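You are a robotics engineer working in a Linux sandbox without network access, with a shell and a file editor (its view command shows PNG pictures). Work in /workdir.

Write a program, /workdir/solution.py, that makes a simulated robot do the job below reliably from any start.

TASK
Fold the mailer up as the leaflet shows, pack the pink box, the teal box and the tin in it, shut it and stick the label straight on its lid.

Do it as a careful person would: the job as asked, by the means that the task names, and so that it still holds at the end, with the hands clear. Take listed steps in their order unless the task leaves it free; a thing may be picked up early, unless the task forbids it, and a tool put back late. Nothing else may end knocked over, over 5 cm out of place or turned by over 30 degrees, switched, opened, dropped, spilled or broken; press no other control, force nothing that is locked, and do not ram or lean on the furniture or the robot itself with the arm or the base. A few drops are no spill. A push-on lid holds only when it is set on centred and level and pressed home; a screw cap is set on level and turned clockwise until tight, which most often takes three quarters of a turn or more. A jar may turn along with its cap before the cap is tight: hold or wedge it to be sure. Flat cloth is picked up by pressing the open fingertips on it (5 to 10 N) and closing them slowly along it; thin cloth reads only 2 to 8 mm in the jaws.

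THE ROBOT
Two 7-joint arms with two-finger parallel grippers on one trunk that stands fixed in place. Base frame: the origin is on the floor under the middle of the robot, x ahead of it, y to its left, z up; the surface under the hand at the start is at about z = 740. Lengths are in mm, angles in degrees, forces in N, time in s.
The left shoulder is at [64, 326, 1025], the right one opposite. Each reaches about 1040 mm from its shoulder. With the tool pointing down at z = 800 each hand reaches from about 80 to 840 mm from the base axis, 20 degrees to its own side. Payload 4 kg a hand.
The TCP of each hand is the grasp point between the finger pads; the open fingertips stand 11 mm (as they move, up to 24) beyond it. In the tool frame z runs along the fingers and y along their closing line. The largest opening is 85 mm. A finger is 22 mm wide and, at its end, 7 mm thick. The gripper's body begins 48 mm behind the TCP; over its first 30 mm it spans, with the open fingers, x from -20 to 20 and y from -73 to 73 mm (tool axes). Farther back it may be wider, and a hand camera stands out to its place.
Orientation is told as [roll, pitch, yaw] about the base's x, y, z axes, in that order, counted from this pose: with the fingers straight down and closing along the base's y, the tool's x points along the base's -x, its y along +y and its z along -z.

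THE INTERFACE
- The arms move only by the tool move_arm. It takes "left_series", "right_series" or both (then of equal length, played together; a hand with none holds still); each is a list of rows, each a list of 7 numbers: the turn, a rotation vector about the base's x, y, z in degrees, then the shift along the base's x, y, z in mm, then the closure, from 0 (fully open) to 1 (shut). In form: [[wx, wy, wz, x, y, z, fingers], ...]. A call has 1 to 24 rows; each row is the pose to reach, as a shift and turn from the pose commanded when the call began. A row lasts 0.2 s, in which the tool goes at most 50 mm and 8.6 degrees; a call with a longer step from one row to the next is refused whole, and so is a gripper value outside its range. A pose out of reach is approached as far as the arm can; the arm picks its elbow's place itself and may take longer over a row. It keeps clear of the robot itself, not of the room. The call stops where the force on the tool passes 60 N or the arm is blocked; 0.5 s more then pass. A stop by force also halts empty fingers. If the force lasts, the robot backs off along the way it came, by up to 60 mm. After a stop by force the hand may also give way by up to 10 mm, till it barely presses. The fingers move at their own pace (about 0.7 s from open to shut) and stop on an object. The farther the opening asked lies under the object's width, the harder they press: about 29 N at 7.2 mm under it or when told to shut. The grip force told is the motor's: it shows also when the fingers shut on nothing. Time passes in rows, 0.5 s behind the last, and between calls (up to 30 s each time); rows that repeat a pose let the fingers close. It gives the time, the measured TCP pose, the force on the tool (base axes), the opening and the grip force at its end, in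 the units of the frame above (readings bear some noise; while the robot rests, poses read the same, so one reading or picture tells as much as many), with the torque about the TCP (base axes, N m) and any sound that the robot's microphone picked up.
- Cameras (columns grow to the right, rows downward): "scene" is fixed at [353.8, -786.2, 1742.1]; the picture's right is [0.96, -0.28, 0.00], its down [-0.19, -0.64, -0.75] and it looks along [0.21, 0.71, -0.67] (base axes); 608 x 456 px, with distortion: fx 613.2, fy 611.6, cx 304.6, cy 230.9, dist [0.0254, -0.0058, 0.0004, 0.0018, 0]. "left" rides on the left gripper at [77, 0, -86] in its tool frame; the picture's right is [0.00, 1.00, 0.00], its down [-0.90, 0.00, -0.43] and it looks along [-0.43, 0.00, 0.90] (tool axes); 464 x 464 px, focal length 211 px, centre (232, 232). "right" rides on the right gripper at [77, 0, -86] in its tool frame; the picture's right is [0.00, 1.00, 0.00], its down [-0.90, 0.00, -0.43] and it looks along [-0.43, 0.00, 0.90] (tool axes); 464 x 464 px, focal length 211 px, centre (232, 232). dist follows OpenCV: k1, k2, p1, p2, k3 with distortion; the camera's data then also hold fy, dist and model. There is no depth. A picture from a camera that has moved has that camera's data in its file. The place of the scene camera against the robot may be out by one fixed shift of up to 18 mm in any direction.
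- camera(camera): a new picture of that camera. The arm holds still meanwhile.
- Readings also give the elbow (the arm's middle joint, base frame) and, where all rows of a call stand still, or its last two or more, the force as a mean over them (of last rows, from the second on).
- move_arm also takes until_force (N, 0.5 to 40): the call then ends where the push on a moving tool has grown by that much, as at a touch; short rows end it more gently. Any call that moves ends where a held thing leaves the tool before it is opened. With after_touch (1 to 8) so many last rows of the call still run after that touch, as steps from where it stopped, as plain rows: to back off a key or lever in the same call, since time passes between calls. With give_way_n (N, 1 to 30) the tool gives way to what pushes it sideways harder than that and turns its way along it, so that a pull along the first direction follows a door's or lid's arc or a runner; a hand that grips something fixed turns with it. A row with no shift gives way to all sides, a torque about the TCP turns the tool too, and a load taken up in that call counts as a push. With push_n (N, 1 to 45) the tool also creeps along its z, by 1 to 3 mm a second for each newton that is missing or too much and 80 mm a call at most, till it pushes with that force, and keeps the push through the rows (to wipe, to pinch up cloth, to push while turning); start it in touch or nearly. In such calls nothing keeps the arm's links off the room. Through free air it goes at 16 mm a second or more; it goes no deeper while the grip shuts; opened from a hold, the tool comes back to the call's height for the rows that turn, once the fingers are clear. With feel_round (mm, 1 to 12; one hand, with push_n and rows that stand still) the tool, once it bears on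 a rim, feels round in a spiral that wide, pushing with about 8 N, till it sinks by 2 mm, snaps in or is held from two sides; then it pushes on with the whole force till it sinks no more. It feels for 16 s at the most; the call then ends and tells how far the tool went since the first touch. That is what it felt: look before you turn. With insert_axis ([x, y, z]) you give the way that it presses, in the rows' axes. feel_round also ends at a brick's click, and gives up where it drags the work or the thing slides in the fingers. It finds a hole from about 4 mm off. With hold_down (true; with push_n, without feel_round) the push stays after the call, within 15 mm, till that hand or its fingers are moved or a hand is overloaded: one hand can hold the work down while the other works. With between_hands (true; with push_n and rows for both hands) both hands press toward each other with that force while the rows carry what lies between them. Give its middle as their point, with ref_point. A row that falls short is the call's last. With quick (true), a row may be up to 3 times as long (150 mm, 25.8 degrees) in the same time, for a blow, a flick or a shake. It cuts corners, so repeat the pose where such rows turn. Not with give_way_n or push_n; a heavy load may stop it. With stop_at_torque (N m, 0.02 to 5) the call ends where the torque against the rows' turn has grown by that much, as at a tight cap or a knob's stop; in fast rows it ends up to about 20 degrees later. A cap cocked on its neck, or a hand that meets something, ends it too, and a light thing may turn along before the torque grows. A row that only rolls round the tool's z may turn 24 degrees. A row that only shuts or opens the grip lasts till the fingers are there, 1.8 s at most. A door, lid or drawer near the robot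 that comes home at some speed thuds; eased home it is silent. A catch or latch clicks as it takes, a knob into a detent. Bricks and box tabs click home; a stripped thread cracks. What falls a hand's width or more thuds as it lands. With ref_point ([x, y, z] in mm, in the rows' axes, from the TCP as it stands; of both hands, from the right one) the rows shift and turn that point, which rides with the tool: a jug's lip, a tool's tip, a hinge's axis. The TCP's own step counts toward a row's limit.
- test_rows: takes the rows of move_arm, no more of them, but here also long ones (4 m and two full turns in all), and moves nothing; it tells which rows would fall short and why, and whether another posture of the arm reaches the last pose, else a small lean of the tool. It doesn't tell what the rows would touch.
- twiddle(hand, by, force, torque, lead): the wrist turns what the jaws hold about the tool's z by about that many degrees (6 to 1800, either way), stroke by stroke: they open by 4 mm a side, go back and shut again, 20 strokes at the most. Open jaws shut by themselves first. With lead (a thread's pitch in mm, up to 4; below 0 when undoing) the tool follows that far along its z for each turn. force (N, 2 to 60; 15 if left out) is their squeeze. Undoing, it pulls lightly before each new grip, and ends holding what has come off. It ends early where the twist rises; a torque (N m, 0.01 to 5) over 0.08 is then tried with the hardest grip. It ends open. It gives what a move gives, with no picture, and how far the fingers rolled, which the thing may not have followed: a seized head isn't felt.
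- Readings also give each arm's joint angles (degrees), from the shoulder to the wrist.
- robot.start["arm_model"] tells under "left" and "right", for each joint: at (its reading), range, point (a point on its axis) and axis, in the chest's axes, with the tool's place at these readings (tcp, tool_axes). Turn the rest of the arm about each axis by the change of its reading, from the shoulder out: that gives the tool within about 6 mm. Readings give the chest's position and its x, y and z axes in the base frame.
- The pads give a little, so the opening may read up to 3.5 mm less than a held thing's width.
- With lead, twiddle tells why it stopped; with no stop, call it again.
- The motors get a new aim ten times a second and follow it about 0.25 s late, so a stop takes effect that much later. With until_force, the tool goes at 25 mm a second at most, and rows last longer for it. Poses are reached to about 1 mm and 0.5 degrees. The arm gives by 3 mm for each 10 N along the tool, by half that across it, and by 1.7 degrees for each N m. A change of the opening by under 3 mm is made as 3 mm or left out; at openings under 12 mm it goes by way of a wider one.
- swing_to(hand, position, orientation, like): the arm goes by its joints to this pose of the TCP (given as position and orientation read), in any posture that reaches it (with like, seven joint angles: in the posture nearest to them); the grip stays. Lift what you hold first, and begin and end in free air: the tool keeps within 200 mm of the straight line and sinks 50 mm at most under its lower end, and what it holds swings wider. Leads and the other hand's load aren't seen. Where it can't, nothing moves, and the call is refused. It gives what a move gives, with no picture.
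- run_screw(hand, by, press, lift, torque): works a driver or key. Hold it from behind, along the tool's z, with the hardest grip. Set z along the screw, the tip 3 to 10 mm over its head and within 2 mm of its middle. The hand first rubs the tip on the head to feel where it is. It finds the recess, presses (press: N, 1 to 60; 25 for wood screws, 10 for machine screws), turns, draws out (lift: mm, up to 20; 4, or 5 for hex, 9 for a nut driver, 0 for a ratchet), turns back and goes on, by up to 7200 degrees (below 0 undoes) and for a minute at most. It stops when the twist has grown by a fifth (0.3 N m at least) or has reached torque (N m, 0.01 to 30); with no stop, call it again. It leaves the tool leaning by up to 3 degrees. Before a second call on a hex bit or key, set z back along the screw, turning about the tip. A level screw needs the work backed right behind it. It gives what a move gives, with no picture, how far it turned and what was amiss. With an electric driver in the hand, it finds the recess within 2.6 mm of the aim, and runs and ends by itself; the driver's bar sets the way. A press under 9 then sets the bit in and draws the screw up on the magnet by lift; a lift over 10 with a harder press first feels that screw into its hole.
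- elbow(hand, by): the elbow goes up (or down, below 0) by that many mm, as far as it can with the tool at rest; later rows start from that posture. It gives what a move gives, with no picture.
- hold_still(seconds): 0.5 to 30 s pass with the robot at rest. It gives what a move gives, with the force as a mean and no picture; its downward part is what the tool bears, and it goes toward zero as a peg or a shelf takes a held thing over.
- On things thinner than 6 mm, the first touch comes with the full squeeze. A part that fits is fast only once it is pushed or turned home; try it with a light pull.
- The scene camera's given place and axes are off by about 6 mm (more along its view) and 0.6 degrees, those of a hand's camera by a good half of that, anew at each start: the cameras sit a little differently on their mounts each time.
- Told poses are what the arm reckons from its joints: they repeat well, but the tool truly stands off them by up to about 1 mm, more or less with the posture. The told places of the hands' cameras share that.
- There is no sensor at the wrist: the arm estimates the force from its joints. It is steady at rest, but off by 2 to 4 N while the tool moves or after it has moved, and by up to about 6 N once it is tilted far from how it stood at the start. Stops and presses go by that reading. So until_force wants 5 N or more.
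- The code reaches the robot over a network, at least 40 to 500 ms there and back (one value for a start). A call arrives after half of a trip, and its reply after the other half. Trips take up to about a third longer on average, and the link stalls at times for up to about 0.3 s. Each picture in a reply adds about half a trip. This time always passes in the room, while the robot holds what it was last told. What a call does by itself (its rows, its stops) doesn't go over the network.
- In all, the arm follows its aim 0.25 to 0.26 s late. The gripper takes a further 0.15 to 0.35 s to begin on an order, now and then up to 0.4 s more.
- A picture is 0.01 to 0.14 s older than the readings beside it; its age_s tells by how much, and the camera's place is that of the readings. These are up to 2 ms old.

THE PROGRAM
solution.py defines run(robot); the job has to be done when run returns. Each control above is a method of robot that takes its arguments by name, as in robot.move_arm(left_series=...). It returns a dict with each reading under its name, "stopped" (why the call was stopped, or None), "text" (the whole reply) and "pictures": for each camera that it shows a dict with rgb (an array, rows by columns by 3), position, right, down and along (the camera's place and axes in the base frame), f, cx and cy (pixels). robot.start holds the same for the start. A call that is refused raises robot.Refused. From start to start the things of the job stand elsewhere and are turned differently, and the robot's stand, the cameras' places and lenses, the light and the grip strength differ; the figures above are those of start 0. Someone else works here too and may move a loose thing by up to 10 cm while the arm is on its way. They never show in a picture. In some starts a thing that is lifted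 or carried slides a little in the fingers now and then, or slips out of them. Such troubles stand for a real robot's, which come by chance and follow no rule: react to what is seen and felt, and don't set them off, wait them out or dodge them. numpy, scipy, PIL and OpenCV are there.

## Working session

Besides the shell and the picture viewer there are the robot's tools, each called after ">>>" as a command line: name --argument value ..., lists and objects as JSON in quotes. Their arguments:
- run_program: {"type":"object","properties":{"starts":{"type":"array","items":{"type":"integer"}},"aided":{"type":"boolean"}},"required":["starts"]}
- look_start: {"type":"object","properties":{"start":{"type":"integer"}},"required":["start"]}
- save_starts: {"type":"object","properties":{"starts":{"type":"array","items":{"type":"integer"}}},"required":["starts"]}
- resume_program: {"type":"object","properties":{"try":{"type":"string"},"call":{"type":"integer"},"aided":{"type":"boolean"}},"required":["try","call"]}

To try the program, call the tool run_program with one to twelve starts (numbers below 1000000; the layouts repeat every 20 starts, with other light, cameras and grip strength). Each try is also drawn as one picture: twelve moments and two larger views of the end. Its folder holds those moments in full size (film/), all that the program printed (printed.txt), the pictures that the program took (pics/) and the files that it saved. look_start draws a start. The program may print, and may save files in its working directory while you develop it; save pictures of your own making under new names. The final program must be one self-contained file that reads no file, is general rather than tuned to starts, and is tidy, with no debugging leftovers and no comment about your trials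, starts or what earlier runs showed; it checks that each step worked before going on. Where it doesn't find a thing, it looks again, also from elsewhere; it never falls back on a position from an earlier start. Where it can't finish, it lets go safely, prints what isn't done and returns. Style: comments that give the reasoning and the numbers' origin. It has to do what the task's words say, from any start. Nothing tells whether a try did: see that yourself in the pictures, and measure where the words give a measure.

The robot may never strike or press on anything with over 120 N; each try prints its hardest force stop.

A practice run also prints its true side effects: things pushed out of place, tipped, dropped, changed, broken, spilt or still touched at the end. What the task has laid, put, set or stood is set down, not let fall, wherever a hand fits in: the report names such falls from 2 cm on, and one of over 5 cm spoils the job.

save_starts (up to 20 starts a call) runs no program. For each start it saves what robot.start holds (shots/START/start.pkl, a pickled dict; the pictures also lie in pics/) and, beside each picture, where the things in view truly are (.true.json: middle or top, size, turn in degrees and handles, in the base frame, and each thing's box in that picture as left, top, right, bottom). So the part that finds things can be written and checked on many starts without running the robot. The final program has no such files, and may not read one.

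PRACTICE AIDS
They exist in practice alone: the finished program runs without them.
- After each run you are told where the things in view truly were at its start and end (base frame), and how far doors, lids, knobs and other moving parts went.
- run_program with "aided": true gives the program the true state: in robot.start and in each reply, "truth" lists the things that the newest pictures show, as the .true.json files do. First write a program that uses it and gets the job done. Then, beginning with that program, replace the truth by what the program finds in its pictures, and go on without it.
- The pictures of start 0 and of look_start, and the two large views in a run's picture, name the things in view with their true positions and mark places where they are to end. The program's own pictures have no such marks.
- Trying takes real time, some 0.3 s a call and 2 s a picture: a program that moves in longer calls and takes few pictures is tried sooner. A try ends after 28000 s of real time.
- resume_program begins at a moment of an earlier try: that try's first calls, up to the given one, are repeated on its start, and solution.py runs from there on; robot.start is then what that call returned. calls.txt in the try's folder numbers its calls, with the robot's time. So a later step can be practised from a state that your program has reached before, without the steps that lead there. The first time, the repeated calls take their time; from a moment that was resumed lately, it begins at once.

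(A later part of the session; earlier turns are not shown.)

>>> run_program --starts '[320,321,322,323,324,325,326,327,328,329]'

```text
start 320: the program ran to its end; ended at 1003 s after 357 calls; force stops 0; side effects: none; picture: runs/091_start320/film.png
truly, at the start (base frame, mm): mailer middle [606.0, 66.0, 741.0], turned -116.0 degrees; pink box middle [514.0, 333.0, 752.0], turned 168.0 degrees; mailer inside top [609.0, 65.0, 743.0], turned -116.0 degrees; teal box middle [752.0, 320.0, 752.0], turned -117.0 degrees; tin middle [744.0, 431.0, 750.0], turned 116.0 degrees; label middle [670.0, -181.0, 816.0], turned -114.0 degrees; mailer right front ear middle [492.0, -2.0, 741.0], turned to -0.0 degrees (shut 90.0, open 0.0); mailer right inner wall middle [530.0, -89.0, 741.0], turned to 0.0 degrees (shut 90.0, open 0.0); mailer right wall top middle [542.0, -65.0, 741.0], turned to 0.0 degrees (shut 90.0, open 0.0); mailer right outer wall middle [554.0, -40.0, 741.0], turned to -0.0 degrees (shut 90.0, open 0.0); mailer right back ear middle [623.0, -65.0, 741.0], turned to 0.0 degrees (shut 90.0, open 0.0); mailer front wall middle [539.0, 98.0, 741.0], turned to 0.0 degrees (shut 90.0, open 0.0); mailer left front ear middle [589.0, 198.0, 741.0], turned to -0.0 degrees (shut 90.0, open 0.0); mailer back wall middle [672.0, 34.0, 741.0], turned to -0.0 degrees (shut 90.0, open 0.0); mailer right lid wing middle [695.0, -87.0, 741.0], turned to 0.0 degrees (shut 90.0, open 0.0); mailer left inner wall middle [681.0, 222.0, 741.0], turned to 0.0 degrees (shut 90.0, open 0.0)
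truly, at the end (base frame, mm): mailer middle [556.0, 92.0, 741.0], turned -88.0 degrees; mailer inside top [560.0, 92.0, 743.0], turned -88.0 degrees; label middle [559.0, 74.0, 790.0], turned -88.0 degrees; mailer left wall top middle [554.0, 182.0, 790.0], turned to 93.7 degrees (shut 90.0, open 0.0); mailer left outer wall middle [553.0, 185.0, 766.0], turned to 89.4 degrees (shut 90.0, open 0.0); mailer left inner wall middle [554.0, 178.0, 766.0], turned to 85.4 degrees (shut 90.0, open 0.0); mailer lid middle [557.0, 92.0, 788.0], turned to 91.5 degrees (shut 90.0, open 0.0); mailer front wall middle [507.0, 90.0, 766.0], turned to 89.3 degrees (shut 90.0, open 0.0); mailer tuck flap middle [510.0, 90.0, 765.0], turned to 88.0 degrees (shut 90.0, open 0.0); label feeder middle [719.0, -203.0, 777.0], turned -114.0 degrees; clear hood middle [583.0, 635.0, 768.0], turned -90.0 degrees; mailer back wall middle [605.0, 93.0, 766.0], turned to 91.3 degrees (shut 90.0, open 0.0); rose gold name plate middle [733.0, 562.0, 760.0], turned -90.0 degrees; mailer right wall top middle [559.0, 1.0, 790.0], turned to 93.7 degrees (shut 90.0, open 0.0); mailer right lid wing middle [559.0, 12.0, 771.0], turned to 97.1 degrees (shut 90.0, open 0.0)
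truly, parts that move: mailer right front ear turns from 90 (shut) to 0 (open) degrees: -0 at the start, -78.3 to 145.7 on the way, 89.4 at the end; mailer right inner wall turns from 90 (shut) to 0 (open) degrees: 0 at the start, 0 to 108.7 on the way, 85.4 at the end; mailer right wall top turns from 90 (shut) to 0 (open) degrees: 0 at the start, 0 to 98.4 on the way, 93.7 at the end; mailer right outer wall turns from 90 (shut) to 0 (open) degrees: -0 at the start, -0 to 90.5 on the way, 89.4 at the end; mailer right back ear turns from 90 (shut) to 0 (open) degrees: 0 at the start, -76 to 143 on the way, 89.4 at the end; mailer front wall turns from 90 (shut) to 0 (open) degrees: 0 at the start, -0.1 to 160.7 on the way, 89.3 at the end; mailer left front ear turns from 90 (shut) to 0 (open) degrees: -0 at the start, -78.5 to 149.3 on the way, 89.4 at the end; mailer back wall turns from 90 (shut) to 0 (open) degrees: -0 at the start, -0 to 161.8 on the way, 91.3 at the end
While trying to pack the tin: stopped in row 10 (left hand): the held thing left the tool; the commanded pose is now the measured one
While trying to pack the tin: stopped in row 6 (left hand): the held thing left the tool; the commanded pose is now the measured one
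The mailer is folded, packed, shut and labelled.

start 321: the program ran to its end; ended at 1003 s after 354 calls; force stops 0; side effects: none; picture: runs/091_start321/film.png
truly, at the start (base frame, mm): mailer middle [535.0, -51.0, 741.0], turned 49.0 degrees; pink box middle [531.0, 247.0, 752.0], turned -129.0 degrees; mailer inside top [532.0, -48.0, 743.0], turned 49.0 degrees; teal box middle [380.0, 207.0, 752.0], turned 8.0 degrees; tin middle [755.0, 283.0, 750.0], turned -36.0 degrees; label middle [570.0, -342.0, 816.0], turned -90.0 degrees; mailer left front ear middle [516.0, -182.0, 741.0], turned to -0.0 degrees (shut 90.0, open 0.0); mailer left outer wall middle [457.0, -140.0, 741.0], turned to -0.0 degrees (shut 90.0, open 0.0); mailer left wall top middle [439.0, -161.0, 741.0], turned to 0.0 degrees (shut 90.0, open 0.0); mailer left inner wall middle [421.0, -181.0, 741.0], turned to 0.0 degrees (shut 90.0, open 0.0); mailer front wall middle [590.0, -99.0, 741.0], turned to 0.0 degrees (shut 90.0, open 0.0); label feeder middle [623.0, -342.0, 777.0], turned -90.0 degrees; mailer left back ear middle [407.0, -87.0, 741.0], turned to 0.0 degrees (shut 90.0, open 0.0); mailer back wall middle [479.0, -2.0, 741.0], turned to -0.0 degrees (shut 90.0, open 0.0); mailer right lid wing middle [489.0, 121.0, 741.0], turned to 0.0 degrees (shut 90.0, open 0.0); mailer left lid wing middle [358.0, -29.0, 741.0], turned to 0.0 degrees (shut 90.0, open 0.0)
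truly, at the end (base frame, mm): mailer middle [582.0, 43.0, 741.0], turned -90.0 degrees; mailer inside top [586.0, 43.0, 743.0], turned -90.0 degrees; label middle [584.0, 25.0, 790.0], turned -90.0 degrees; label feeder middle [623.0, -342.0, 777.0], turned -91.0 degrees; rose gold name plate middle [583.0, 512.0, 760.0], turned -90.0 degrees; clear hood middle [433.0, 585.0, 768.0], turned -90.0 degrees; mailer left wall top middle [583.0, 133.0, 790.0], turned to 93.7 degrees (shut 90.0, open 0.0); white gold name plate middle [583.0, 560.0, 760.0], turned -90.0 degrees; mailer left outer wall middle [583.0, 137.0, 766.0], turned to 89.4 degrees (shut 90.0, open 0.0); slotted strip middle [583.0, 560.0, 747.0], turned -90.0 degrees; mailer left inner wall middle [582.0, 130.0, 766.0], turned to 85.5 degrees (shut 90.0, open 0.0); yellow gold name plate middle [583.0, 608.0, 760.0], turned -90.0 degrees; mailer right wall top middle [581.0, -47.0, 790.0], turned to 92.5 degrees (shut 90.0, open 0.0); mailer lid middle [582.0, 43.0, 788.0], turned to 91.5 degrees (shut 90.0, open 0.0); mailer front wall middle [532.0, 44.0, 766.0], turned to 89.3 degrees (shut 90.0, open 0.0); mailer tuck flap middle [535.0, 43.0, 765.0], turned to 88.0 degrees (shut 90.0, open 0.0)
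truly, parts that move: mailer left front ear turns from 90 (shut) to 0 (open) degrees: -0 at the start, -77.7 to 146.4 on the way, 89.4 at the end; mailer left outer wall turns from 90 (shut) to 0 (open) degrees: -0 at the start, -0 to 90.5 on the way, 89.4 at the end; mailer left wall top turns from 90 (shut) to 0 (open) degrees: 0 at the start, -0.7 to 98 on the way, 93.7 at the end; mailer left inner wall turns from 90 (shut) to 0 (open) degrees: 0 at the start, 0 to 109.3 on the way, 85.5 at the end; mailer front wall turns from 90 (shut) to 0 (open) degrees: 0 at the start, 0 to 160.4 on the way, 89.3 at the end; mailer left back ear turns from 90 (shut) to 0 (open) degrees: 0 at the start, -76.5 to 142.1 on the way, 89.4 at the end; mailer back wall turns from 90 (shut) to 0 (open) degrees: -0 at the start, -0 to 162 on the way, 91.3 at the end; mailer right lid wing turns from 90 (shut) to 0 (open) degrees: 0 at the start, -0.6 to 172 on the way, 96.8 at the end
The mailer is folded, packed, shut and labelled.

start 322: the program ran to its end; ended at 877 s after 333 calls; force stops 0; side effects: none; picture: runs/091_start322/film.png
truly, at the start (base frame, mm): mailer middle [622.0, 16.0, 741.0], turned -10.0 degrees; pink box middle [456.0, 276.0, 752.0], turned -67.0 degrees; mailer inside top [623.0, 19.0, 743.0], turned -10.0 degrees; teal box middle [755.0, 316.0, 752.0], turned 1.0 degrees; tin middle [538.0, 311.0, 750.0], turned 107.0 degrees; label middle [543.0, -398.0, 816.0], turned -62.0 degrees; mailer left front ear middle [500.0, -37.0, 741.0], turned to -0.0 degrees (shut 90.0, open 0.0); mailer front wall middle [609.0, -57.0, 741.0], turned to 0.0 degrees (shut 90.0, open 0.0); clear hood middle [533.0, 535.0, 768.0],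 turned -90.0 degrees; rose gold name plate middle [683.0, 462.0, 760.0], turned -90.0 degrees; label feeder middle [590.0, -374.0, 777.0], turned -62.0 degrees; mailer left outer wall middle [506.0, 36.0, 741.0], turned to -0.0 degrees (shut 90.0, open 0.0); mailer tuck flap middle [659.0, 228.0, 741.0], turned to -0.0 degrees (shut 90.0, open 0.0); mailer left wall top middle [478.0, 40.0, 741.0], turned to 0.0 degrees (shut 90.0, open 0.0); mailer left lid wing middle [549.0, 178.0, 741.0], turned to 0.0 degrees (shut 90.0, open 0.0); mailer left inner wall middle [451.0, 45.0, 741.0], turned to 0.0 degrees (shut 90.0, open 0.0)
truly, at the end (base frame, mm): mailer middle [579.0, 30.0, 741.0], turned -89.0 degrees; mailer inside top [583.0, 30.0, 743.0], turned -89.0 degrees; label middle [583.0, 10.0, 790.0], turned -89.0 degrees; label feeder middle [590.0, -374.0, 777.0], turned -63.0 degrees; clear hood middle [533.0, 535.0, 768.0], turned -90.0 degrees; mailer left wall top middle [577.0, 120.0, 790.0], turned to 91.9 degrees (shut 90.0, open 0.0); rose gold name plate middle [683.0, 462.0, 760.0], turned -90.0 degrees; mailer left outer wall middle [577.0, 124.0, 766.0], turned to 89.4 degrees (shut 90.0, open 0.0); mailer left inner wall middle [577.0, 117.0, 767.0], turned to 87.3 degrees (shut 90.0, open 0.0); white gold name plate middle [683.0, 510.0, 760.0], turned -90.0 degrees; mailer left lid wing middle [578.0, 110.0, 771.0], turned to 97.2 degrees (shut 90.0, open 0.0); slotted strip middle [683.0, 510.0, 747.0], turned -90.0 degrees; yellow gold name plate middle [683.0, 558.0, 760.0], turned -90.0 degrees; mailer right wall top middle [582.0, -60.0, 791.0], turned to 89.7 degrees (shut 90.0, open 0.0); mailer right outer wall middle [582.0, -63.0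, 766.0], turned to 89.4 degrees (shut 90.0, open 0.0); mailer right inner wall middle [582.0, -56.0, 767.0], turned to 89.5 degrees (shut 90.0, open 0.0)
truly, parts that move: mailer left front ear turns from 90 (shut) to 0 (open) degrees: -0 at the start, -78.1 to 151.1 on the way, 89.4 at the end; mailer front wall turns from 90 (shut) to 0 (open) degrees: 0 at the start, -0.1 to 160.5 on the way, 89.2 at the end; mailer left outer wall turns from 90 (shut) to 0 (open) degrees: -0 at the start, -0.1 to 90.5 on the way, 89.4 at the end; mailer tuck flap turns from 90 (shut) to 0 (open) degrees: -0 at the start, -0 to 119.3 on the way, 88 at the end; mailer left wall top turns from 90 (shut) to 0 (open) degrees: 0 at the start, -0.6 to 97.8 on the way, 91.9 at the end; mailer left lid wing turns from 90 (shut) to 0 (open) degrees: 0 at the start, -0.3 to 172 on the way, 97.2 at the end; mailer left inner wall turns from 90 (shut) to 0 (open) degrees: 0 at the start, 0 to 109.7 on the way, 87.3 at the end; mailer left back ear turns from 90 (shut) to 0 (open) degrees: 0 at the start, -75 to 144.8 on the way, 89.4 at the end
The mailer is folded, packed, shut and labelled.

start 323: the program ran to its end; ended at 1047 s after 342 calls; force stops 0; side effects: none; picture: runs/091_start323/film.png
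truly, at the start (base frame, mm): mailer middle [622.0, -17.0, 741.0], turned -62.0 degrees; pink box middle [637.0, 343.0, 752.0], turned -137.0 degrees; mailer inside top [625.0, -16.0, 743.0], turned -62.0 degrees; teal box middle [595.0, 221.0, 752.0], turned 83.0 degrees; tin middle [772.0, 206.0, 750.0], turned -139.0 degrees; label middle [684.0, -298.0, 816.0], turned -76.0 degrees; mailer front wall middle [557.0, -52.0, 741.0], turned to 0.0 degrees (shut 90.0, open 0.0); mailer left inner wall middle [539.0, 135.0, 741.0], turned to 0.0 degrees (shut 90.0, open 0.0); mailer left front ear middle [505.0, 46.0, 741.0], turned to -0.0 degrees (shut 90.0, open 0.0); mailer left wall top middle [552.0, 111.0, 741.0], turned to -0.0 degrees (shut 90.0, open 0.0); mailer right front ear middle [610.0, -150.0, 741.0], turned to -0.0 degrees (shut 90.0, open 0.0); mailer left outer wall middle [566.0, 86.0, 741.0], turned to -0.0 degrees (shut 90.0, open 0.0); mailer left back ear middle [633.0, 115.0, 741.0], turned to 0.0 degrees (shut 90.0, open 0.0); mailer right outer wall middle [678.0, -121.0, 741.0], turned to -0.0 degrees (shut 90.0, open 0.0); mailer right wall top middle [691.0, -146.0, 741.0], turned to 0.0 degrees (shut 90.0, open 0.0); mailer left lid wing middle [704.0, 140.0, 741.0], turned to 0.0 degrees (shut 90.0, open 0.0)
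truly, at the end (base frame, mm): mailer middle [582.0, 67.0, 741.0], turned -86.0 degrees; mailer inside top [586.0, 67.0, 743.0], turned -86.0 degrees; label middle [587.0, 48.0, 790.0], turned -86.0 degrees; mailer left wall top middle [576.0, 157.0, 790.0], turned to 93.4 degrees (shut 90.0, open 0.0); mailer left outer wall middle [575.0, 160.0, 766.0], turned to 89.4 degrees (shut 90.0, open 0.0); mailer left inner wall middle [576.0, 153.0, 766.0], turned to 85.7 degrees (shut 90.0, open 0.0); label feeder middle [735.0, -285.0, 777.0], turned -76.0 degrees; clear hood middle [633.0, 585.0, 768.0], turned -90.0 degrees; mailer lid middle [583.0, 67.0, 788.0], turned to 91.5 degrees (shut 90.0, open 0.0); mailer front wall middle [532.0, 63.0, 766.0], turned to 89.2 degrees (shut 90.0, open 0.0); mailer tuck flap middle [535.0, 63.0, 765.0], turned to 88.0 degrees (shut 90.0, open 0.0); mailer back wall middle [631.0, 70.0, 766.0], turned to 91.3 degrees (shut 90.0, open 0.0); mailer right wall top middle [588.0, -23.0, 790.0], turned to 92.6 degrees (shut 90.0, open 0.0); rose gold name plate middle [783.0, 512.0, 760.0], turned -90.0 degrees; mailer right outer wall middle [589.0, -27.0, 766.0], turned to 89.4 degrees (shut 90.0, open 0.0)
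truly, parts that move: mailer front wall turns from 90 (shut) to 0 (open) degrees: 0 at the start, -1.1 to 160.4 on the way, 89.2 at the end; mailer left inner wall turns from 90 (shut) to 0 (open) degrees: 0 at the start, 0 to 110 on the way, 85.7 at the end; mailer left front ear turns from 90 (shut) to 0 (open) degrees: -0 at the start, -77.6 to 147.9 on the way, 89.4 at the end; mailer left wall top turns from 90 (shut) to 0 (open) degrees: -0 at the start, -0.7 to 98.3 on the way, 93.4 at the end; mailer right front ear turns from 90 (shut) to 0 (open) degrees: -0 at the start, -77.4 to 150.4 on the way, 89.4 at the end; mailer left outer wall turns from 90 (shut) to 0 (open) degrees: -0 at the start, -0.1 to 90.5 on the way, 89.4 at the end; mailer left back ear turns from 90 (shut) to 0 (open) degrees: 0 at the start, -75.5 to 147.1 on the way, 89.4 at the end; mailer right outer wall turns from 90 (shut) to 0 (open) degrees: -0 at the start, -0 to 90.5 on the way, 89.4 at the end
The mailer is folded, packed, shut and labelled.

start 324: the program ran to its end; ended at 980 s after 356 calls; force stops 0; side effects: none; picture: runs/091_start324/film.png
truly, at the start (base frame, mm): mailer middle [565.0, -38.0, 741.0], turned -178.0 degrees; pink box middle [448.0, 281.0, 752.0], turned 91.0 degrees; mailer inside top [565.0, -42.0, 743.0], turned -178.0 degrees; teal box middle [720.0, 140.0, 752.0], turned 52.0 degrees; tin middle [565.0, 290.0, 750.0], turned 179.0 degrees; label middle [570.0, -349.0, 816.0], turned -126.0 degrees; mailer right lid wing middle [470.0, -188.0, 741.0], turned to 0.0 degrees (shut 90.0, open 0.0); mailer lid middle [570.0, -184.0, 741.0], turned to -0.0 degrees (shut 90.0, open 0.0); mailer tuck flap middle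 [572.0, -253.0, 741.0], turned to -0.0 degrees (shut 90.0, open 0.0); mailer right back ear middle [456.0, -114.0, 741.0], turned to 0.0 degrees (shut 90.0, open 0.0); mailer back wall middle [567.0, -112.0, 741.0], turned to -0.0 degrees (shut 90.0, open 0.0); mailer left lid wing middle [669.0, -182.0, 741.0], turned to 0.0 degrees (shut 90.0, open 0.0); mailer right outer wall middle [447.0, -42.0, 741.0], turned to -0.0 degrees (shut 90.0, open 0.0); label feeder middle [613.0, -380.0, 777.0], turned -126.0 degrees; mailer right wall top middle [419.0, -43.0, 741.0], turned to -0.0 degrees (shut 90.0, open 0.0); mailer right inner wall middle [392.0, -44.0, 741.0], turned to -0.0 degrees (shut 90.0, open 0.0)
truly, at the end (base frame, mm): mailer middle [567.0, 4.0, 741.0], turned -91.0 degrees; mailer inside top [571.0, 4.0, 743.0], turned -91.0 degrees; label middle [567.0, -13.0, 790.0], turned -90.0 degrees; label feeder middle [613.0, -380.0, 777.0], turned -126.0 degrees; clear hood middle [533.0, 485.0, 768.0], turned -90.0 degrees; rose gold name plate middle [683.0, 412.0, 760.0], turned -90.0 degrees; white gold name plate middle [683.0, 460.0, 760.0], turned -90.0 degrees; slotted strip middle [683.0, 460.0, 747.0], turned -90.0 degrees; mailer left wall top middle [568.0, 94.0, 790.0], turned to 92.6 degrees (shut 90.0, open 0.0); yellow gold name plate middle [683.0, 508.0, 760.0], turned -90.0 degrees; mailer right wall top middle [566.0, -86.0, 790.0], turned to 93.1 degrees (shut 90.0, open 0.0); mailer left outer wall middle [568.0, 97.0, 766.0], turned to 89.4 degrees (shut 90.0, open 0.0); mailer right outer wall middle [566.0, -90.0, 766.0], turned to 89.4 degrees (shut 90.0, open 0.0); mailer left inner wall middle [568.0, 90.0, 766.0], turned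 to 86.6 degrees (shut 90.0, open 0.0); mailer right inner wall middle [566.0, -83.0, 766.0], turned to 86.1 degrees (shut 90.0, open 0.0); mailer right lid wing middle [567.0, -75.0, 771.0], turned to 101.2 degrees (shut 90.0, open 0.0)
truly, parts that move: mailer right lid wing turns from 90 (shut) to 0 (open) degrees: 0 at the start, 0 to 172 on the way, 101.2 at the end; mailer lid turns from 90 (shut) to 0 (open) degrees: -0 at the start, -1.8 to 91.5 on the way, 91.5 at the end; mailer tuck flap turns from 90 (shut) to 0 (open) degrees: -0 at the start, -0 to 118.6 on the way, 88 at the end; mailer right back ear turns from 90 (shut) to 0 (open) degrees: 0 at the start, -75.1 to 148.9 on the way, 89.4 at the end; mailer back wall turns from 90 (shut) to 0 (open) degrees: -0 at the start, -0 to 161.6 on the way, 91.3 at the end; mailer left lid wing turns from 90 (shut) to 0 (open) degrees: 0 at the start, -0.2 to 172 on the way, 101.2 at the end; mailer right outer wall turns from 90 (shut) to 0 (open) degrees: -0 at the start, -0 to 90.5 on the way, 89.4 at the end; mailer right wall top turns from 90 (shut) to 0 (open) degrees: -0 at the start, -0 to 98.4 on the way, 93.1 at the end
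The mailer is folded, packed, shut and labelled.

start 325: the program ran to its end; ended at 975 s after 335 calls; force stops 0; side effects: none; picture: runs/091_start325/film.png
truly, at the start (base frame, mm): mailer middle [597.0, 107.0, 741.0], turned -145.0 degrees; pink box middle [592.0, 330.0, 752.0], turned -145.0 degrees; mailer inside top [599.0, 104.0, 743.0], turned -145.0 degrees; teal box middle [666.0, 384.0, 752.0], turned -28.0 degrees; tin middle [482.0, 245.0, 750.0], turned 82.0 degrees; label middle [529.0, -360.0, 816.0], turned -113.0 degrees; clear hood middle [533.0, 535.0, 768.0], turned -90.0 degrees; rose gold name plate middle [683.0, 462.0, 760.0], turned -90.0 degrees; mailer right inner wall middle [456.0, 7.0, 741.0], turned to 0.0 degrees (shut 90.0, open 0.0); mailer right wall top middle [478.0, 23.0, 741.0], turned to 0.0 degrees (shut 90.0, open 0.0); mailer right back ear middle [548.0, -16.0, 741.0], turned to 0.0 degrees (shut 90.0, open 0.0); white gold name plate middle [683.0, 510.0, 760.0], turned -90.0 degrees; mailer right outer wall middle [501.0, 39.0, 741.0], turned to -0.0 degrees (shut 90.0, open 0.0); slotted strip middle [683.0, 510.0, 747.0], turned -90.0 degrees; mailer right lid wing middle [601.0, -70.0, 741.0], turned to 0.0 degrees (shut 90.0, open 0.0); yellow gold name plate middle [683.0, 558.0, 760.0], turned -90.0 degrees
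truly, at the end (base frame, mm): mailer middle [579.0, -160.0, 741.0], turned -97.0 degrees; pink box middle [589.0, -197.0, 755.0], turned 169.0 degrees; mailer inside top [583.0, -160.0, 743.0], turned -97.0 degrees; teal box middle [611.0, -109.0, 755.0], turned -97.0 degrees; tin middle [560.0, -95.0, 753.0], turned 59.0 degrees; label middle [529.0, -360.0, 816.0], turned -113.0 degrees; mailer right lid wing middle [571.0, -239.0, 813.0], turned to 97.7 degrees (shut 90.0, open 0.0); label feeder middle [577.0, -381.0, 777.0], turned -113.0 degrees; mailer tuck flap middle [542.0, -156.0, 848.0], turned to 76.3 degrees (shut 90.0, open 0.0); mailer right wall top middle [568.0, -249.0, 791.0], turned to 89.2 degrees (shut 90.0, open 0.0); mailer right outer wall middle [568.0, -253.0, 766.0], turned to 89.4 degrees (shut 90.0, open 0.0); mailer lid middle [593.0, -162.0, 825.0], turned to 43.8 degrees (shut 90.0, open 0.0); clear hood middle [533.0, 535.0, 768.0], turned -90.0 degrees; mailer front wall middle [529.0, -154.0, 766.0], turned to 89.3 degrees (shut 90.0, open 0.0); rose gold name plate middle [683.0, 462.0, 760.0], turned -90.0 degrees; mailer left lid wing middle [590.0, -81.0, 813.0], turned to 97.5 degrees (shut 90.0, open 0.0)
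truly, parts that move: mailer right inner wall turns from 90 (shut) to 0 (open) degrees: 0 at the start, 0 to 109.7 on the way, 90 at the end; mailer right wall top turns from 90 (shut) to 0 (open) degrees: 0 at the start, 0 to 98.3 on the way, 89.2 at the end; mailer right back ear turns from 90 (shut) to 0 (open) degrees: 0 at the start, -76.8 to 147.2 on the way, 89.4 at the end; mailer right outer wall turns from 90 (shut) to 0 (open) degrees: -0 at the start, -0 to 90.5 on the way, 89.4 at the end; mailer right lid wing turns from 90 (shut) to 0 (open) degrees: 0 at the start, 0 to 172 on the way, 97.7 at the end; mailer right front ear turns from 90 (shut) to 0 (open) degrees: -0 at the start, -76.5 to 148.3 on the way, 89.4 at the end; mailer front wall turns from 90 (shut) to 0 (open) degrees: 0 at the start, -0.1 to 160.1 on the way, 89.3 at the end; mailer left front ear turns from 90 (shut) to 0 (open) degrees: -0 at the start, -76.7 to 147.5 on the way, 89.4 at the end
Stopped: could not shut the lid. Not done: shut the lid, stick the label on.

start 326: the program ran to its end; ended at 950 s after 356 calls; force stops 0; side effects: none; picture: runs/091_start326/film.png
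truly, at the start (base frame, mm): mailer middle [663.0, 52.0, 741.0], turned 107.0 degrees; pink box middle [662.0, 356.0, 752.0], turned -25.0 degrees; mailer inside top [659.0, 51.0, 743.0], turned 107.0 degrees; teal box middle [792.0, 213.0, 752.0], turned 173.0 degrees; tin middle [535.0, 251.0, 750.0], turned 46.0 degrees; label middle [730.0, -201.0, 816.0], turned -99.0 degrees; clear hood middle [583.0, 585.0, 768.0], turned -90.0 degrees; mailer left lid wing middle [551.0, -86.0, 741.0], turned to 0.0 degrees (shut 90.0, open 0.0); mailer right inner wall middle [612.0, 217.0, 741.0], turned to 0.0 degrees (shut 90.0, open 0.0); mailer left back ear middle [626.0, -75.0, 741.0], turned to 0.0 degrees (shut 90.0, open 0.0); rose gold name plate middle [733.0, 512.0, 760.0], turned -90.0 degrees; mailer tuck flap middle [457.0, -11.0, 741.0], turned to -0.0 degrees (shut 90.0, open 0.0); mailer right wall top middle [620.0, 192.0, 741.0], turned to 0.0 degrees (shut 90.0, open 0.0); mailer lid middle [523.0, 9.0, 741.0], turned to -0.0 degrees (shut 90.0, open 0.0); slotted strip middle [733.0, 560.0, 747.0], turned -90.0 degrees; mailer left inner wall middle [713.0, -113.0, 741.0], turned to 0.0 degrees (shut 90.0, open 0.0)
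truly, at the end (base frame, mm): mailer middle [580.0, -7.0, 741.0], turned -90.0 degrees; mailer inside top [584.0, -7.0, 743.0], turned -90.0 degrees; label middle [583.0, -23.0, 790.0], turned -89.0 degrees; clear hood middle [583.0, 585.0, 768.0], turned -90.0 degrees; mailer right wall top middle [580.0, -98.0, 790.0], turned to 93.8 degrees (shut 90.0, open 0.0); mailer left wall top middle [580.0, 83.0, 790.0], turned to 92.1 degrees (shut 90.0, open 0.0); mailer right outer wall middle [580.0, -101.0, 766.0], turned to 89.4 degrees (shut 90.0, open 0.0); mailer right inner wall middle [580.0, -94.0, 766.0], turned to 85.4 degrees (shut 90.0, open 0.0); mailer right lid wing middle [580.0, -87.0, 771.0], turned to 97.3 degrees (shut 90.0, open 0.0); mailer left outer wall middle [580.0, 86.0, 766.0], turned to 89.4 degrees (shut 90.0, open 0.0); mailer left inner wall middle [580.0, 79.0, 767.0], turned to 87.1 degrees (shut 90.0, open 0.0); mailer left lid wing middle [580.0, 73.0, 771.0], turned to 96.7 degrees (shut 90.0, open 0.0); rose gold name plate middle [733.0, 512.0, 760.0], turned -90.0 degrees; label feeder middle [783.0, -209.0, 777.0], turned -99.0 degrees; slotted strip middle [733.0, 560.0, 747.0], turned -90.0 degrees; mailer lid middle [580.0, -7.0, 788.0], turned to 91.5 degrees (shut 90.0, open 0.0)
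truly, parts that move: mailer left lid wing turns from 90 (shut) to 0 (open) degrees: 0 at the start, 0 to 172 on the way, 96.7 at the end; mailer right inner wall turns from 90 (shut) to 0 (open) degrees: 0 at the start, 0 to 109.9 on the way, 85.4 at the end; mailer left back ear turns from 90 (shut) to 0 (open) degrees: 0 at the start, -76.4 to 145.4 on the way, 89.4 at the end; mailer tuck flap turns from 90 (shut) to 0 (open) degrees: -0 at the start, -0 to 126.1 on the way, 88 at the end; mailer right wall top turns from 90 (shut) to 0 (open) degrees: 0 at the start, 0 to 98.4 on the way, 93.8 at the end; mailer lid turns from 90 (shut) to 0 (open) degrees: -0 at the start, -1.7 to 91.5 on the way, 91.5 at the end; mailer left inner wall turns from 90 (shut) to 0 (open) degrees: 0 at the start, 0 to 110.6 on the way, 87.1 at the end; mailer left wall top turns from 90 (shut) to 0 (open) degrees: -0 at the start, -0.7 to 98.2 on the way, 92.1 at the end
While trying to move the teal box aside: the left hand missed the teal box (its jaws read 0.0 mm)
The mailer is folded, packed, shut and labelled.

start 327: the program ran to its end; ended at 916 s after 335 calls; force stops 0; side effects: none; picture: runs/091_start327/film.png
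truly, at the start (base frame, mm): mailer middle [628.0, -142.0, 741.0], turned 118.0 degrees; pink box middle [622.0, 131.0, 752.0], turned -48.0 degrees; mailer inside top [625.0, -144.0, 743.0], turned 118.0 degrees; teal box middle [519.0, 204.0, 752.0], turned -46.0 degrees; tin middle [549.0, 332.0, 750.0], turned -123.0 degrees; label middle [682.0, -406.0, 816.0], turned -104.0 degrees; mailer right inner wall middle [547.0, 11.0, 741.0], turned to 0.0 degrees (shut 90.0, open 0.0); mailer tuck flap middle [438.0, -243.0, 741.0], turned to -0.0 degrees (shut 90.0, open 0.0); mailer right wall top middle [560.0, -13.0, 741.0], turned to 0.0 degrees (shut 90.0, open 0.0); mailer lid middle [499.0, -211.0, 741.0], turned to -0.0 degrees (shut 90.0, open 0.0); mailer left lid wing middle [545.0, -299.0, 741.0], turned to 0.0 degrees (shut 90.0, open 0.0); mailer right outer wall middle [573.0, -38.0, 741.0], turned to -0.0 degrees (shut 90.0, open 0.0); mailer right front ear middle [640.0, -10.0, 741.0], turned to -0.0 degrees (shut 90.0, open 0.0); mailer back wall middle [563.0, -177.0, 741.0], turned to -0.0 degrees (shut 90.0, open 0.0); mailer left back ear middle [617.0, -274.0, 741.0], turned to 0.0 degrees (shut 90.0, open 0.0); mailer right lid wing middle [451.0, -123.0, 741.0], turned to 0.0 degrees (shut 90.0, open 0.0)
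truly, at the end (base frame, mm): mailer middle [562.0, -23.0, 741.0], turned -85.0 degrees; mailer inside top [566.0, -23.0, 743.0], turned -85.0 degrees; label middle [565.0, -45.0, 790.0], turned -85.0 degrees; clear hood middle [583.0, 535.0, 768.0], turned -90.0 degrees; mailer right wall top middle [569.0, -113.0, 791.0], turned to 88.4 degrees (shut 90.0, open 0.0); label feeder middle [734.0, -418.0, 777.0], turned -104.0 degrees; mailer right outer wall middle [570.0, -117.0, 766.0], turned to 89.4 degrees (shut 90.0, open 0.0); mailer right inner wall middle [569.0, -109.0, 767.0], turned to 90.8 degrees (shut 90.0, open 0.0); mailer right lid wing middle [569.0, -103.0, 771.0], turned to 97.2 degrees (shut 90.0, open 0.0); mailer left wall top middle [554.0, 67.0, 790.0], turned to 91.0 degrees (shut 90.0, open 0.0); rose gold name plate middle [733.0, 462.0, 760.0], turned -90.0 degrees; mailer left outer wall middle [554.0, 70.0, 766.0], turned to 89.4 degrees (shut 90.0, open 0.0); white gold name plate middle [733.0, 510.0, 760.0], turned -90.0 degrees; mailer left inner wall middle [554.0, 63.0, 767.0], turned to 88.2 degrees (shut 90.0, open 0.0); slotted strip middle [733.0, 510.0, 747.0], turned -90.0 degrees; mailer lid middle [562.0, -23.0, 788.0], turned to 91.5 degrees (shut 90.0, open 0.0)
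truly, parts that move: mailer right inner wall turns from 90 (shut) to 0 (open) degrees: 0 at the start, 0 to 109 on the way, 90.8 at the end; mailer tuck flap turns from 90 (shut) to 0 (open) degrees: -0 at the start, -0 to 119 on the way, 88 at the end; mailer right wall top turns from 90 (shut) to 0 (open) degrees: 0 at the start, 0 to 98.5 on the way, 88.4 at the end; mailer lid turns from 90 (shut) to 0 (open) degrees: -0 at the start, -0.9 to 91.5 on the way, 91.5 at the end; mailer left lid wing turns from 90 (shut) to 0 (open) degrees: 0 at the start, -1 to 172 on the way, 97 at the end; mailer right outer wall turns from 90 (shut) to 0 (open) degrees: -0 at the start, -0 to 90.5 on the way, 89.4 at the end; mailer right front ear turns from 90 (shut) to 0 (open) degrees: -0 at the start, -76.6 to 148.5 on the way, 89.4 at the end; mailer back wall turns from 90 (shut) to 0 (open) degrees: -0 at the start, -0 to 161.7 on the way, 91.3 at the end
The mailer is folded, packed, shut and labelled.

start 328: the program ran to its end; ended at 918 s after 348 calls; force stops 0; side effects: none; picture: runs/091_start328/film.png
truly, at the start (base frame, mm): mailer middle [496.0, -62.0, 741.0], turned 39.0 degrees; pink box middle [512.0, 279.0, 752.0], turned -24.0 degrees; mailer inside top [494.0, -59.0, 743.0], turned 39.0 degrees; teal box middle [751.0, 175.0, 752.0], turned -126.0 degrees; tin middle [521.0, 351.0, 750.0], turned 175.0 degrees; label middle [625.0, -394.0, 816.0], turned -59.0 degrees; mailer front wall middle [542.0, -120.0, 741.0], turned to 0.0 degrees (shut 90.0, open 0.0); mailer left front ear middle [454.0, -188.0, 741.0], turned to -0.0 degrees (shut 90.0, open 0.0); mailer left outer wall middle [404.0, -135.0, 741.0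], turned to -0.0 degrees (shut 90.0, open 0.0); mailer left wall top middle [382.0, -153.0, 741.0], turned to -0.0 degrees (shut 90.0, open 0.0); mailer right front ear middle [628.0, -49.0, 741.0], turned to -0.0 degrees (shut 90.0, open 0.0); mailer left inner wall middle [361.0, -170.0, 741.0], turned to -0.0 degrees (shut 90.0, open 0.0); mailer right lid wing middle [482.0, 115.0, 741.0], turned to 0.0 degrees (shut 90.0, open 0.0); mailer back wall middle [450.0, -4.0, 741.0], turned to -0.0 degrees (shut 90.0, open 0.0); mailer left back ear middle [364.0, -74.0, 741.0], turned to 0.0 degrees (shut 90.0, open 0.0); mailer right outer wall middle [588.0, 12.0, 741.0], turned to -0.0 degrees (shut 90.0, open 0.0)
truly, at the end (base frame, mm): mailer middle [580.0, 33.0, 741.0], turned -92.0 degrees; mailer inside top [584.0, 33.0, 743.0], turned -92.0 degrees; label middle [580.0, 15.0, 790.0], turned -92.0 degrees; clear hood middle [483.0, 535.0, 768.0], turned -90.0 degrees; label feeder middle [670.0, -367.0, 777.0], turned -59.0 degrees; rose gold name plate middle [633.0, 462.0, 760.0], turned -90.0 degrees; mailer left wall top middle [583.0, 124.0, 790.0], turned to 93.4 degrees (shut 90.0, open 0.0); slotted strip middle [633.0, 510.0, 747.0], turned -90.0 degrees; mailer left outer wall middle [584.0, 127.0, 766.0], turned to 89.4 degrees (shut 90.0, open 0.0); mailer left inner wall middle [583.0, 120.0, 766.0], turned to 85.8 degrees (shut 90.0, open 0.0); mailer right wall top middle [576.0, -57.0, 790.0], turned to 93.7 degrees (shut 90.0, open 0.0); mailer right outer wall middle [576.0, -60.0, 766.0], turned to 89.4 degrees (shut 90.0, open 0.0); mailer right inner wall middle [576.0, -53.0, 766.0], turned to 85.4 degrees (shut 90.0, open 0.0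); mailer right lid wing middle [577.0, -47.0, 771.0], turned to 96.2 degrees (shut 90.0, open 0.0); mailer lid middle [580.0, 33.0, 788.0], turned to 91.5 degrees (shut 90.0, open 0.0); mailer front wall middle [530.0, 36.0, 766.0], turned to 89.3 degrees (shut 90.0, open 0.0)
truly, parts that move: mailer front wall turns from 90 (shut) to 0 (open) degrees: 0 at the start, 0 to 160.6 on the way, 89.3 at the end; mailer left front ear turns from 90 (shut) to 0 (open) degrees: -0 at the start, -78.4 to 146.3 on the way, 89.4 at the end; mailer left outer wall turns from 90 (shut) to 0 (open) degrees: -0 at the start, -0 to 90.5 on the way, 89.4 at the end; mailer left wall top turns from 90 (shut) to 0 (open) degrees: -0 at the start, -0.5 to 95.4 on the way, 93.4 at the end; mailer right front ear turns from 90 (shut) to 0 (open) degrees: -0 at the start, -78.2 to 150.8 on the way, 89.4 at the end; mailer left inner wall turns from 90 (shut) to 0 (open) degrees: -0 at the start, -0 to 109.2 on the way, 85.8 at the end; mailer right lid wing turns from 90 (shut) to 0 (open) degrees: 0 at the start, -0.6 to 172 on the way, 96.2 at the end; mailer back wall turns from 90 (shut) to 0 (open) degrees: -0 at the start, -0 to 162.1 on the way, 91.3 at the end
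The mailer is folded, packed, shut and labelled.

start 329: the program ran to its end; ended at 155 s after 63 calls; force stops 0; side effects: none; picture: runs/091_start329/film.png
truly, at the start (base frame, mm): mailer middle [627.0, -57.0, 741.0], turned -85.0 degrees; pink box middle [533.0, 268.0, 752.0], turned 130.0 degrees; mailer inside top [631.0, -57.0, 743.0], turned -85.0 degrees; teal box middle [754.0, 178.0, 752.0], turned -117.0 degrees; tin middle [618.0, 244.0, 750.0], turned -143.0 degrees; label middle [741.0, -336.0, 816.0], turned -104.0 degrees; mailer left inner wall middle [611.0, 115.0, 741.0], turned to 0.0 degrees (shut 90.0, open 0.0); mailer right front ear middle [564.0, -175.0, 741.0], turned to -0.0 degrees (shut 90.0, open 0.0); mailer left wall top middle [614.0, 88.0, 741.0], turned to 0.0 degrees (shut 90.0, open 0.0); mailer left front ear middle [544.0, 47.0, 741.0], turned to -0.0 degrees (shut 90.0, open 0.0); mailer right outer wall middle [637.0, -175.0, 741.0], turned to -0.0 degrees (shut 90.0, open 0.0); mailer right wall top middle [640.0, -203.0, 741.0], turned to 0.0 degrees (shut 90.0, open 0.0); mailer left outer wall middle [616.0, 60.0, 741.0], turned to -0.0 degrees (shut 90.0, open 0.0); mailer front wall middle [553.0, -64.0, 741.0], turned to 0.0 degrees (shut 90.0, open 0.0); mailer right inner wall middle [642.0, -230.0, 741.0], turned to 0.0 degrees (shut 90.0, open 0.0); mailer left back ear middle [689.0, 60.0, 741.0], turned to 0.0 degrees (shut 90.0, open 0.0)
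truly, at the end (base frame, mm): mailer middle [627.0, -57.0, 741.0], turned -85.0 degrees; pink box middle [530.0, 365.0, 752.0], turned 131.0 degrees; mailer inside top [631.0, -57.0, 743.0], turned -85.0 degrees; teal box middle [754.0, 178.0, 752.0], turned -117.0 degrees; tin middle [618.0, 244.0, 750.0], turned -143.0 degrees; label middle [741.0, -336.0, 816.0], turned -104.0 degrees; clear hood middle [583.0, 535.0, 768.0], turned -90.0 degrees; mailer right front ear middle [564.0, -175.0, 741.0], turned to -0.0 degrees (shut 90.0, open 0.0); mailer right inner wall middle [642.0, -230.0, 741.0], turned to 0.0 degrees (shut 90.0, open 0.0); mailer right wall top middle [640.0, -203.0, 741.0], turned to 0.0 degrees (shut 90.0, open 0.0); mailer right outer wall middle [637.0, -175.0, 741.0], turned to -0.0 degrees (shut 90.0, open 0.0); rose gold name plate middle [733.0, 462.0, 760.0], turned -90.0 degrees; mailer left inner wall middle [611.0, 115.0, 741.0], turned to 0.0 degrees (shut 90.0, open 0.0); white gold name plate middle [733.0, 510.0, 760.0], turned -90.0 degrees; label feeder middle [792.0, -348.0, 777.0], turned -104.0 degrees; slotted strip middle [733.0, 510.0, 747.0], turned -90.0 degrees
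truly, parts that move: mailer left inner wall turns from 90 (shut) to 0 (open) degrees: 0 at the start, 0 to 0 on the way, 0 at the end; mailer right front ear turns from 90 (shut) to 0 (open) degrees: -0 at the start, -0 to -0 on the way, -0 at the end; mailer left wall top turns from 90 (shut) to 0 (open) degrees: 0 at the start, 0 to 0 on the way, 0 at the end; mailer left front ear turns from 90 (shut) to 0 (open) degrees: -0 at the start, -0 to -0 on the way, -0 at the end; mailer right outer wall turns from 90 (shut) to 0 (open) degrees: -0 at the start, -0 to -0 on the way, -0 at the end; mailer right wall top turns from 90 (shut) to 0 (open) degrees: 0 at the start, 0 to 0 on the way, 0 at the end; mailer left outer wall turns from 90 (shut) to 0 (open) degrees: -0 at the start, -0 to -0 on the way, -0 at the end; mailer front wall turns from 90 (shut) to 0 (open) degrees: 0 at the start, 0 to 0 on the way, 0 at the end
Stopped: the pink box is not to be seen. Not done: lay the blank out, raise the back wall, raise the front wall, close the sides, pack the things, shut the lid, stick the label on.
```

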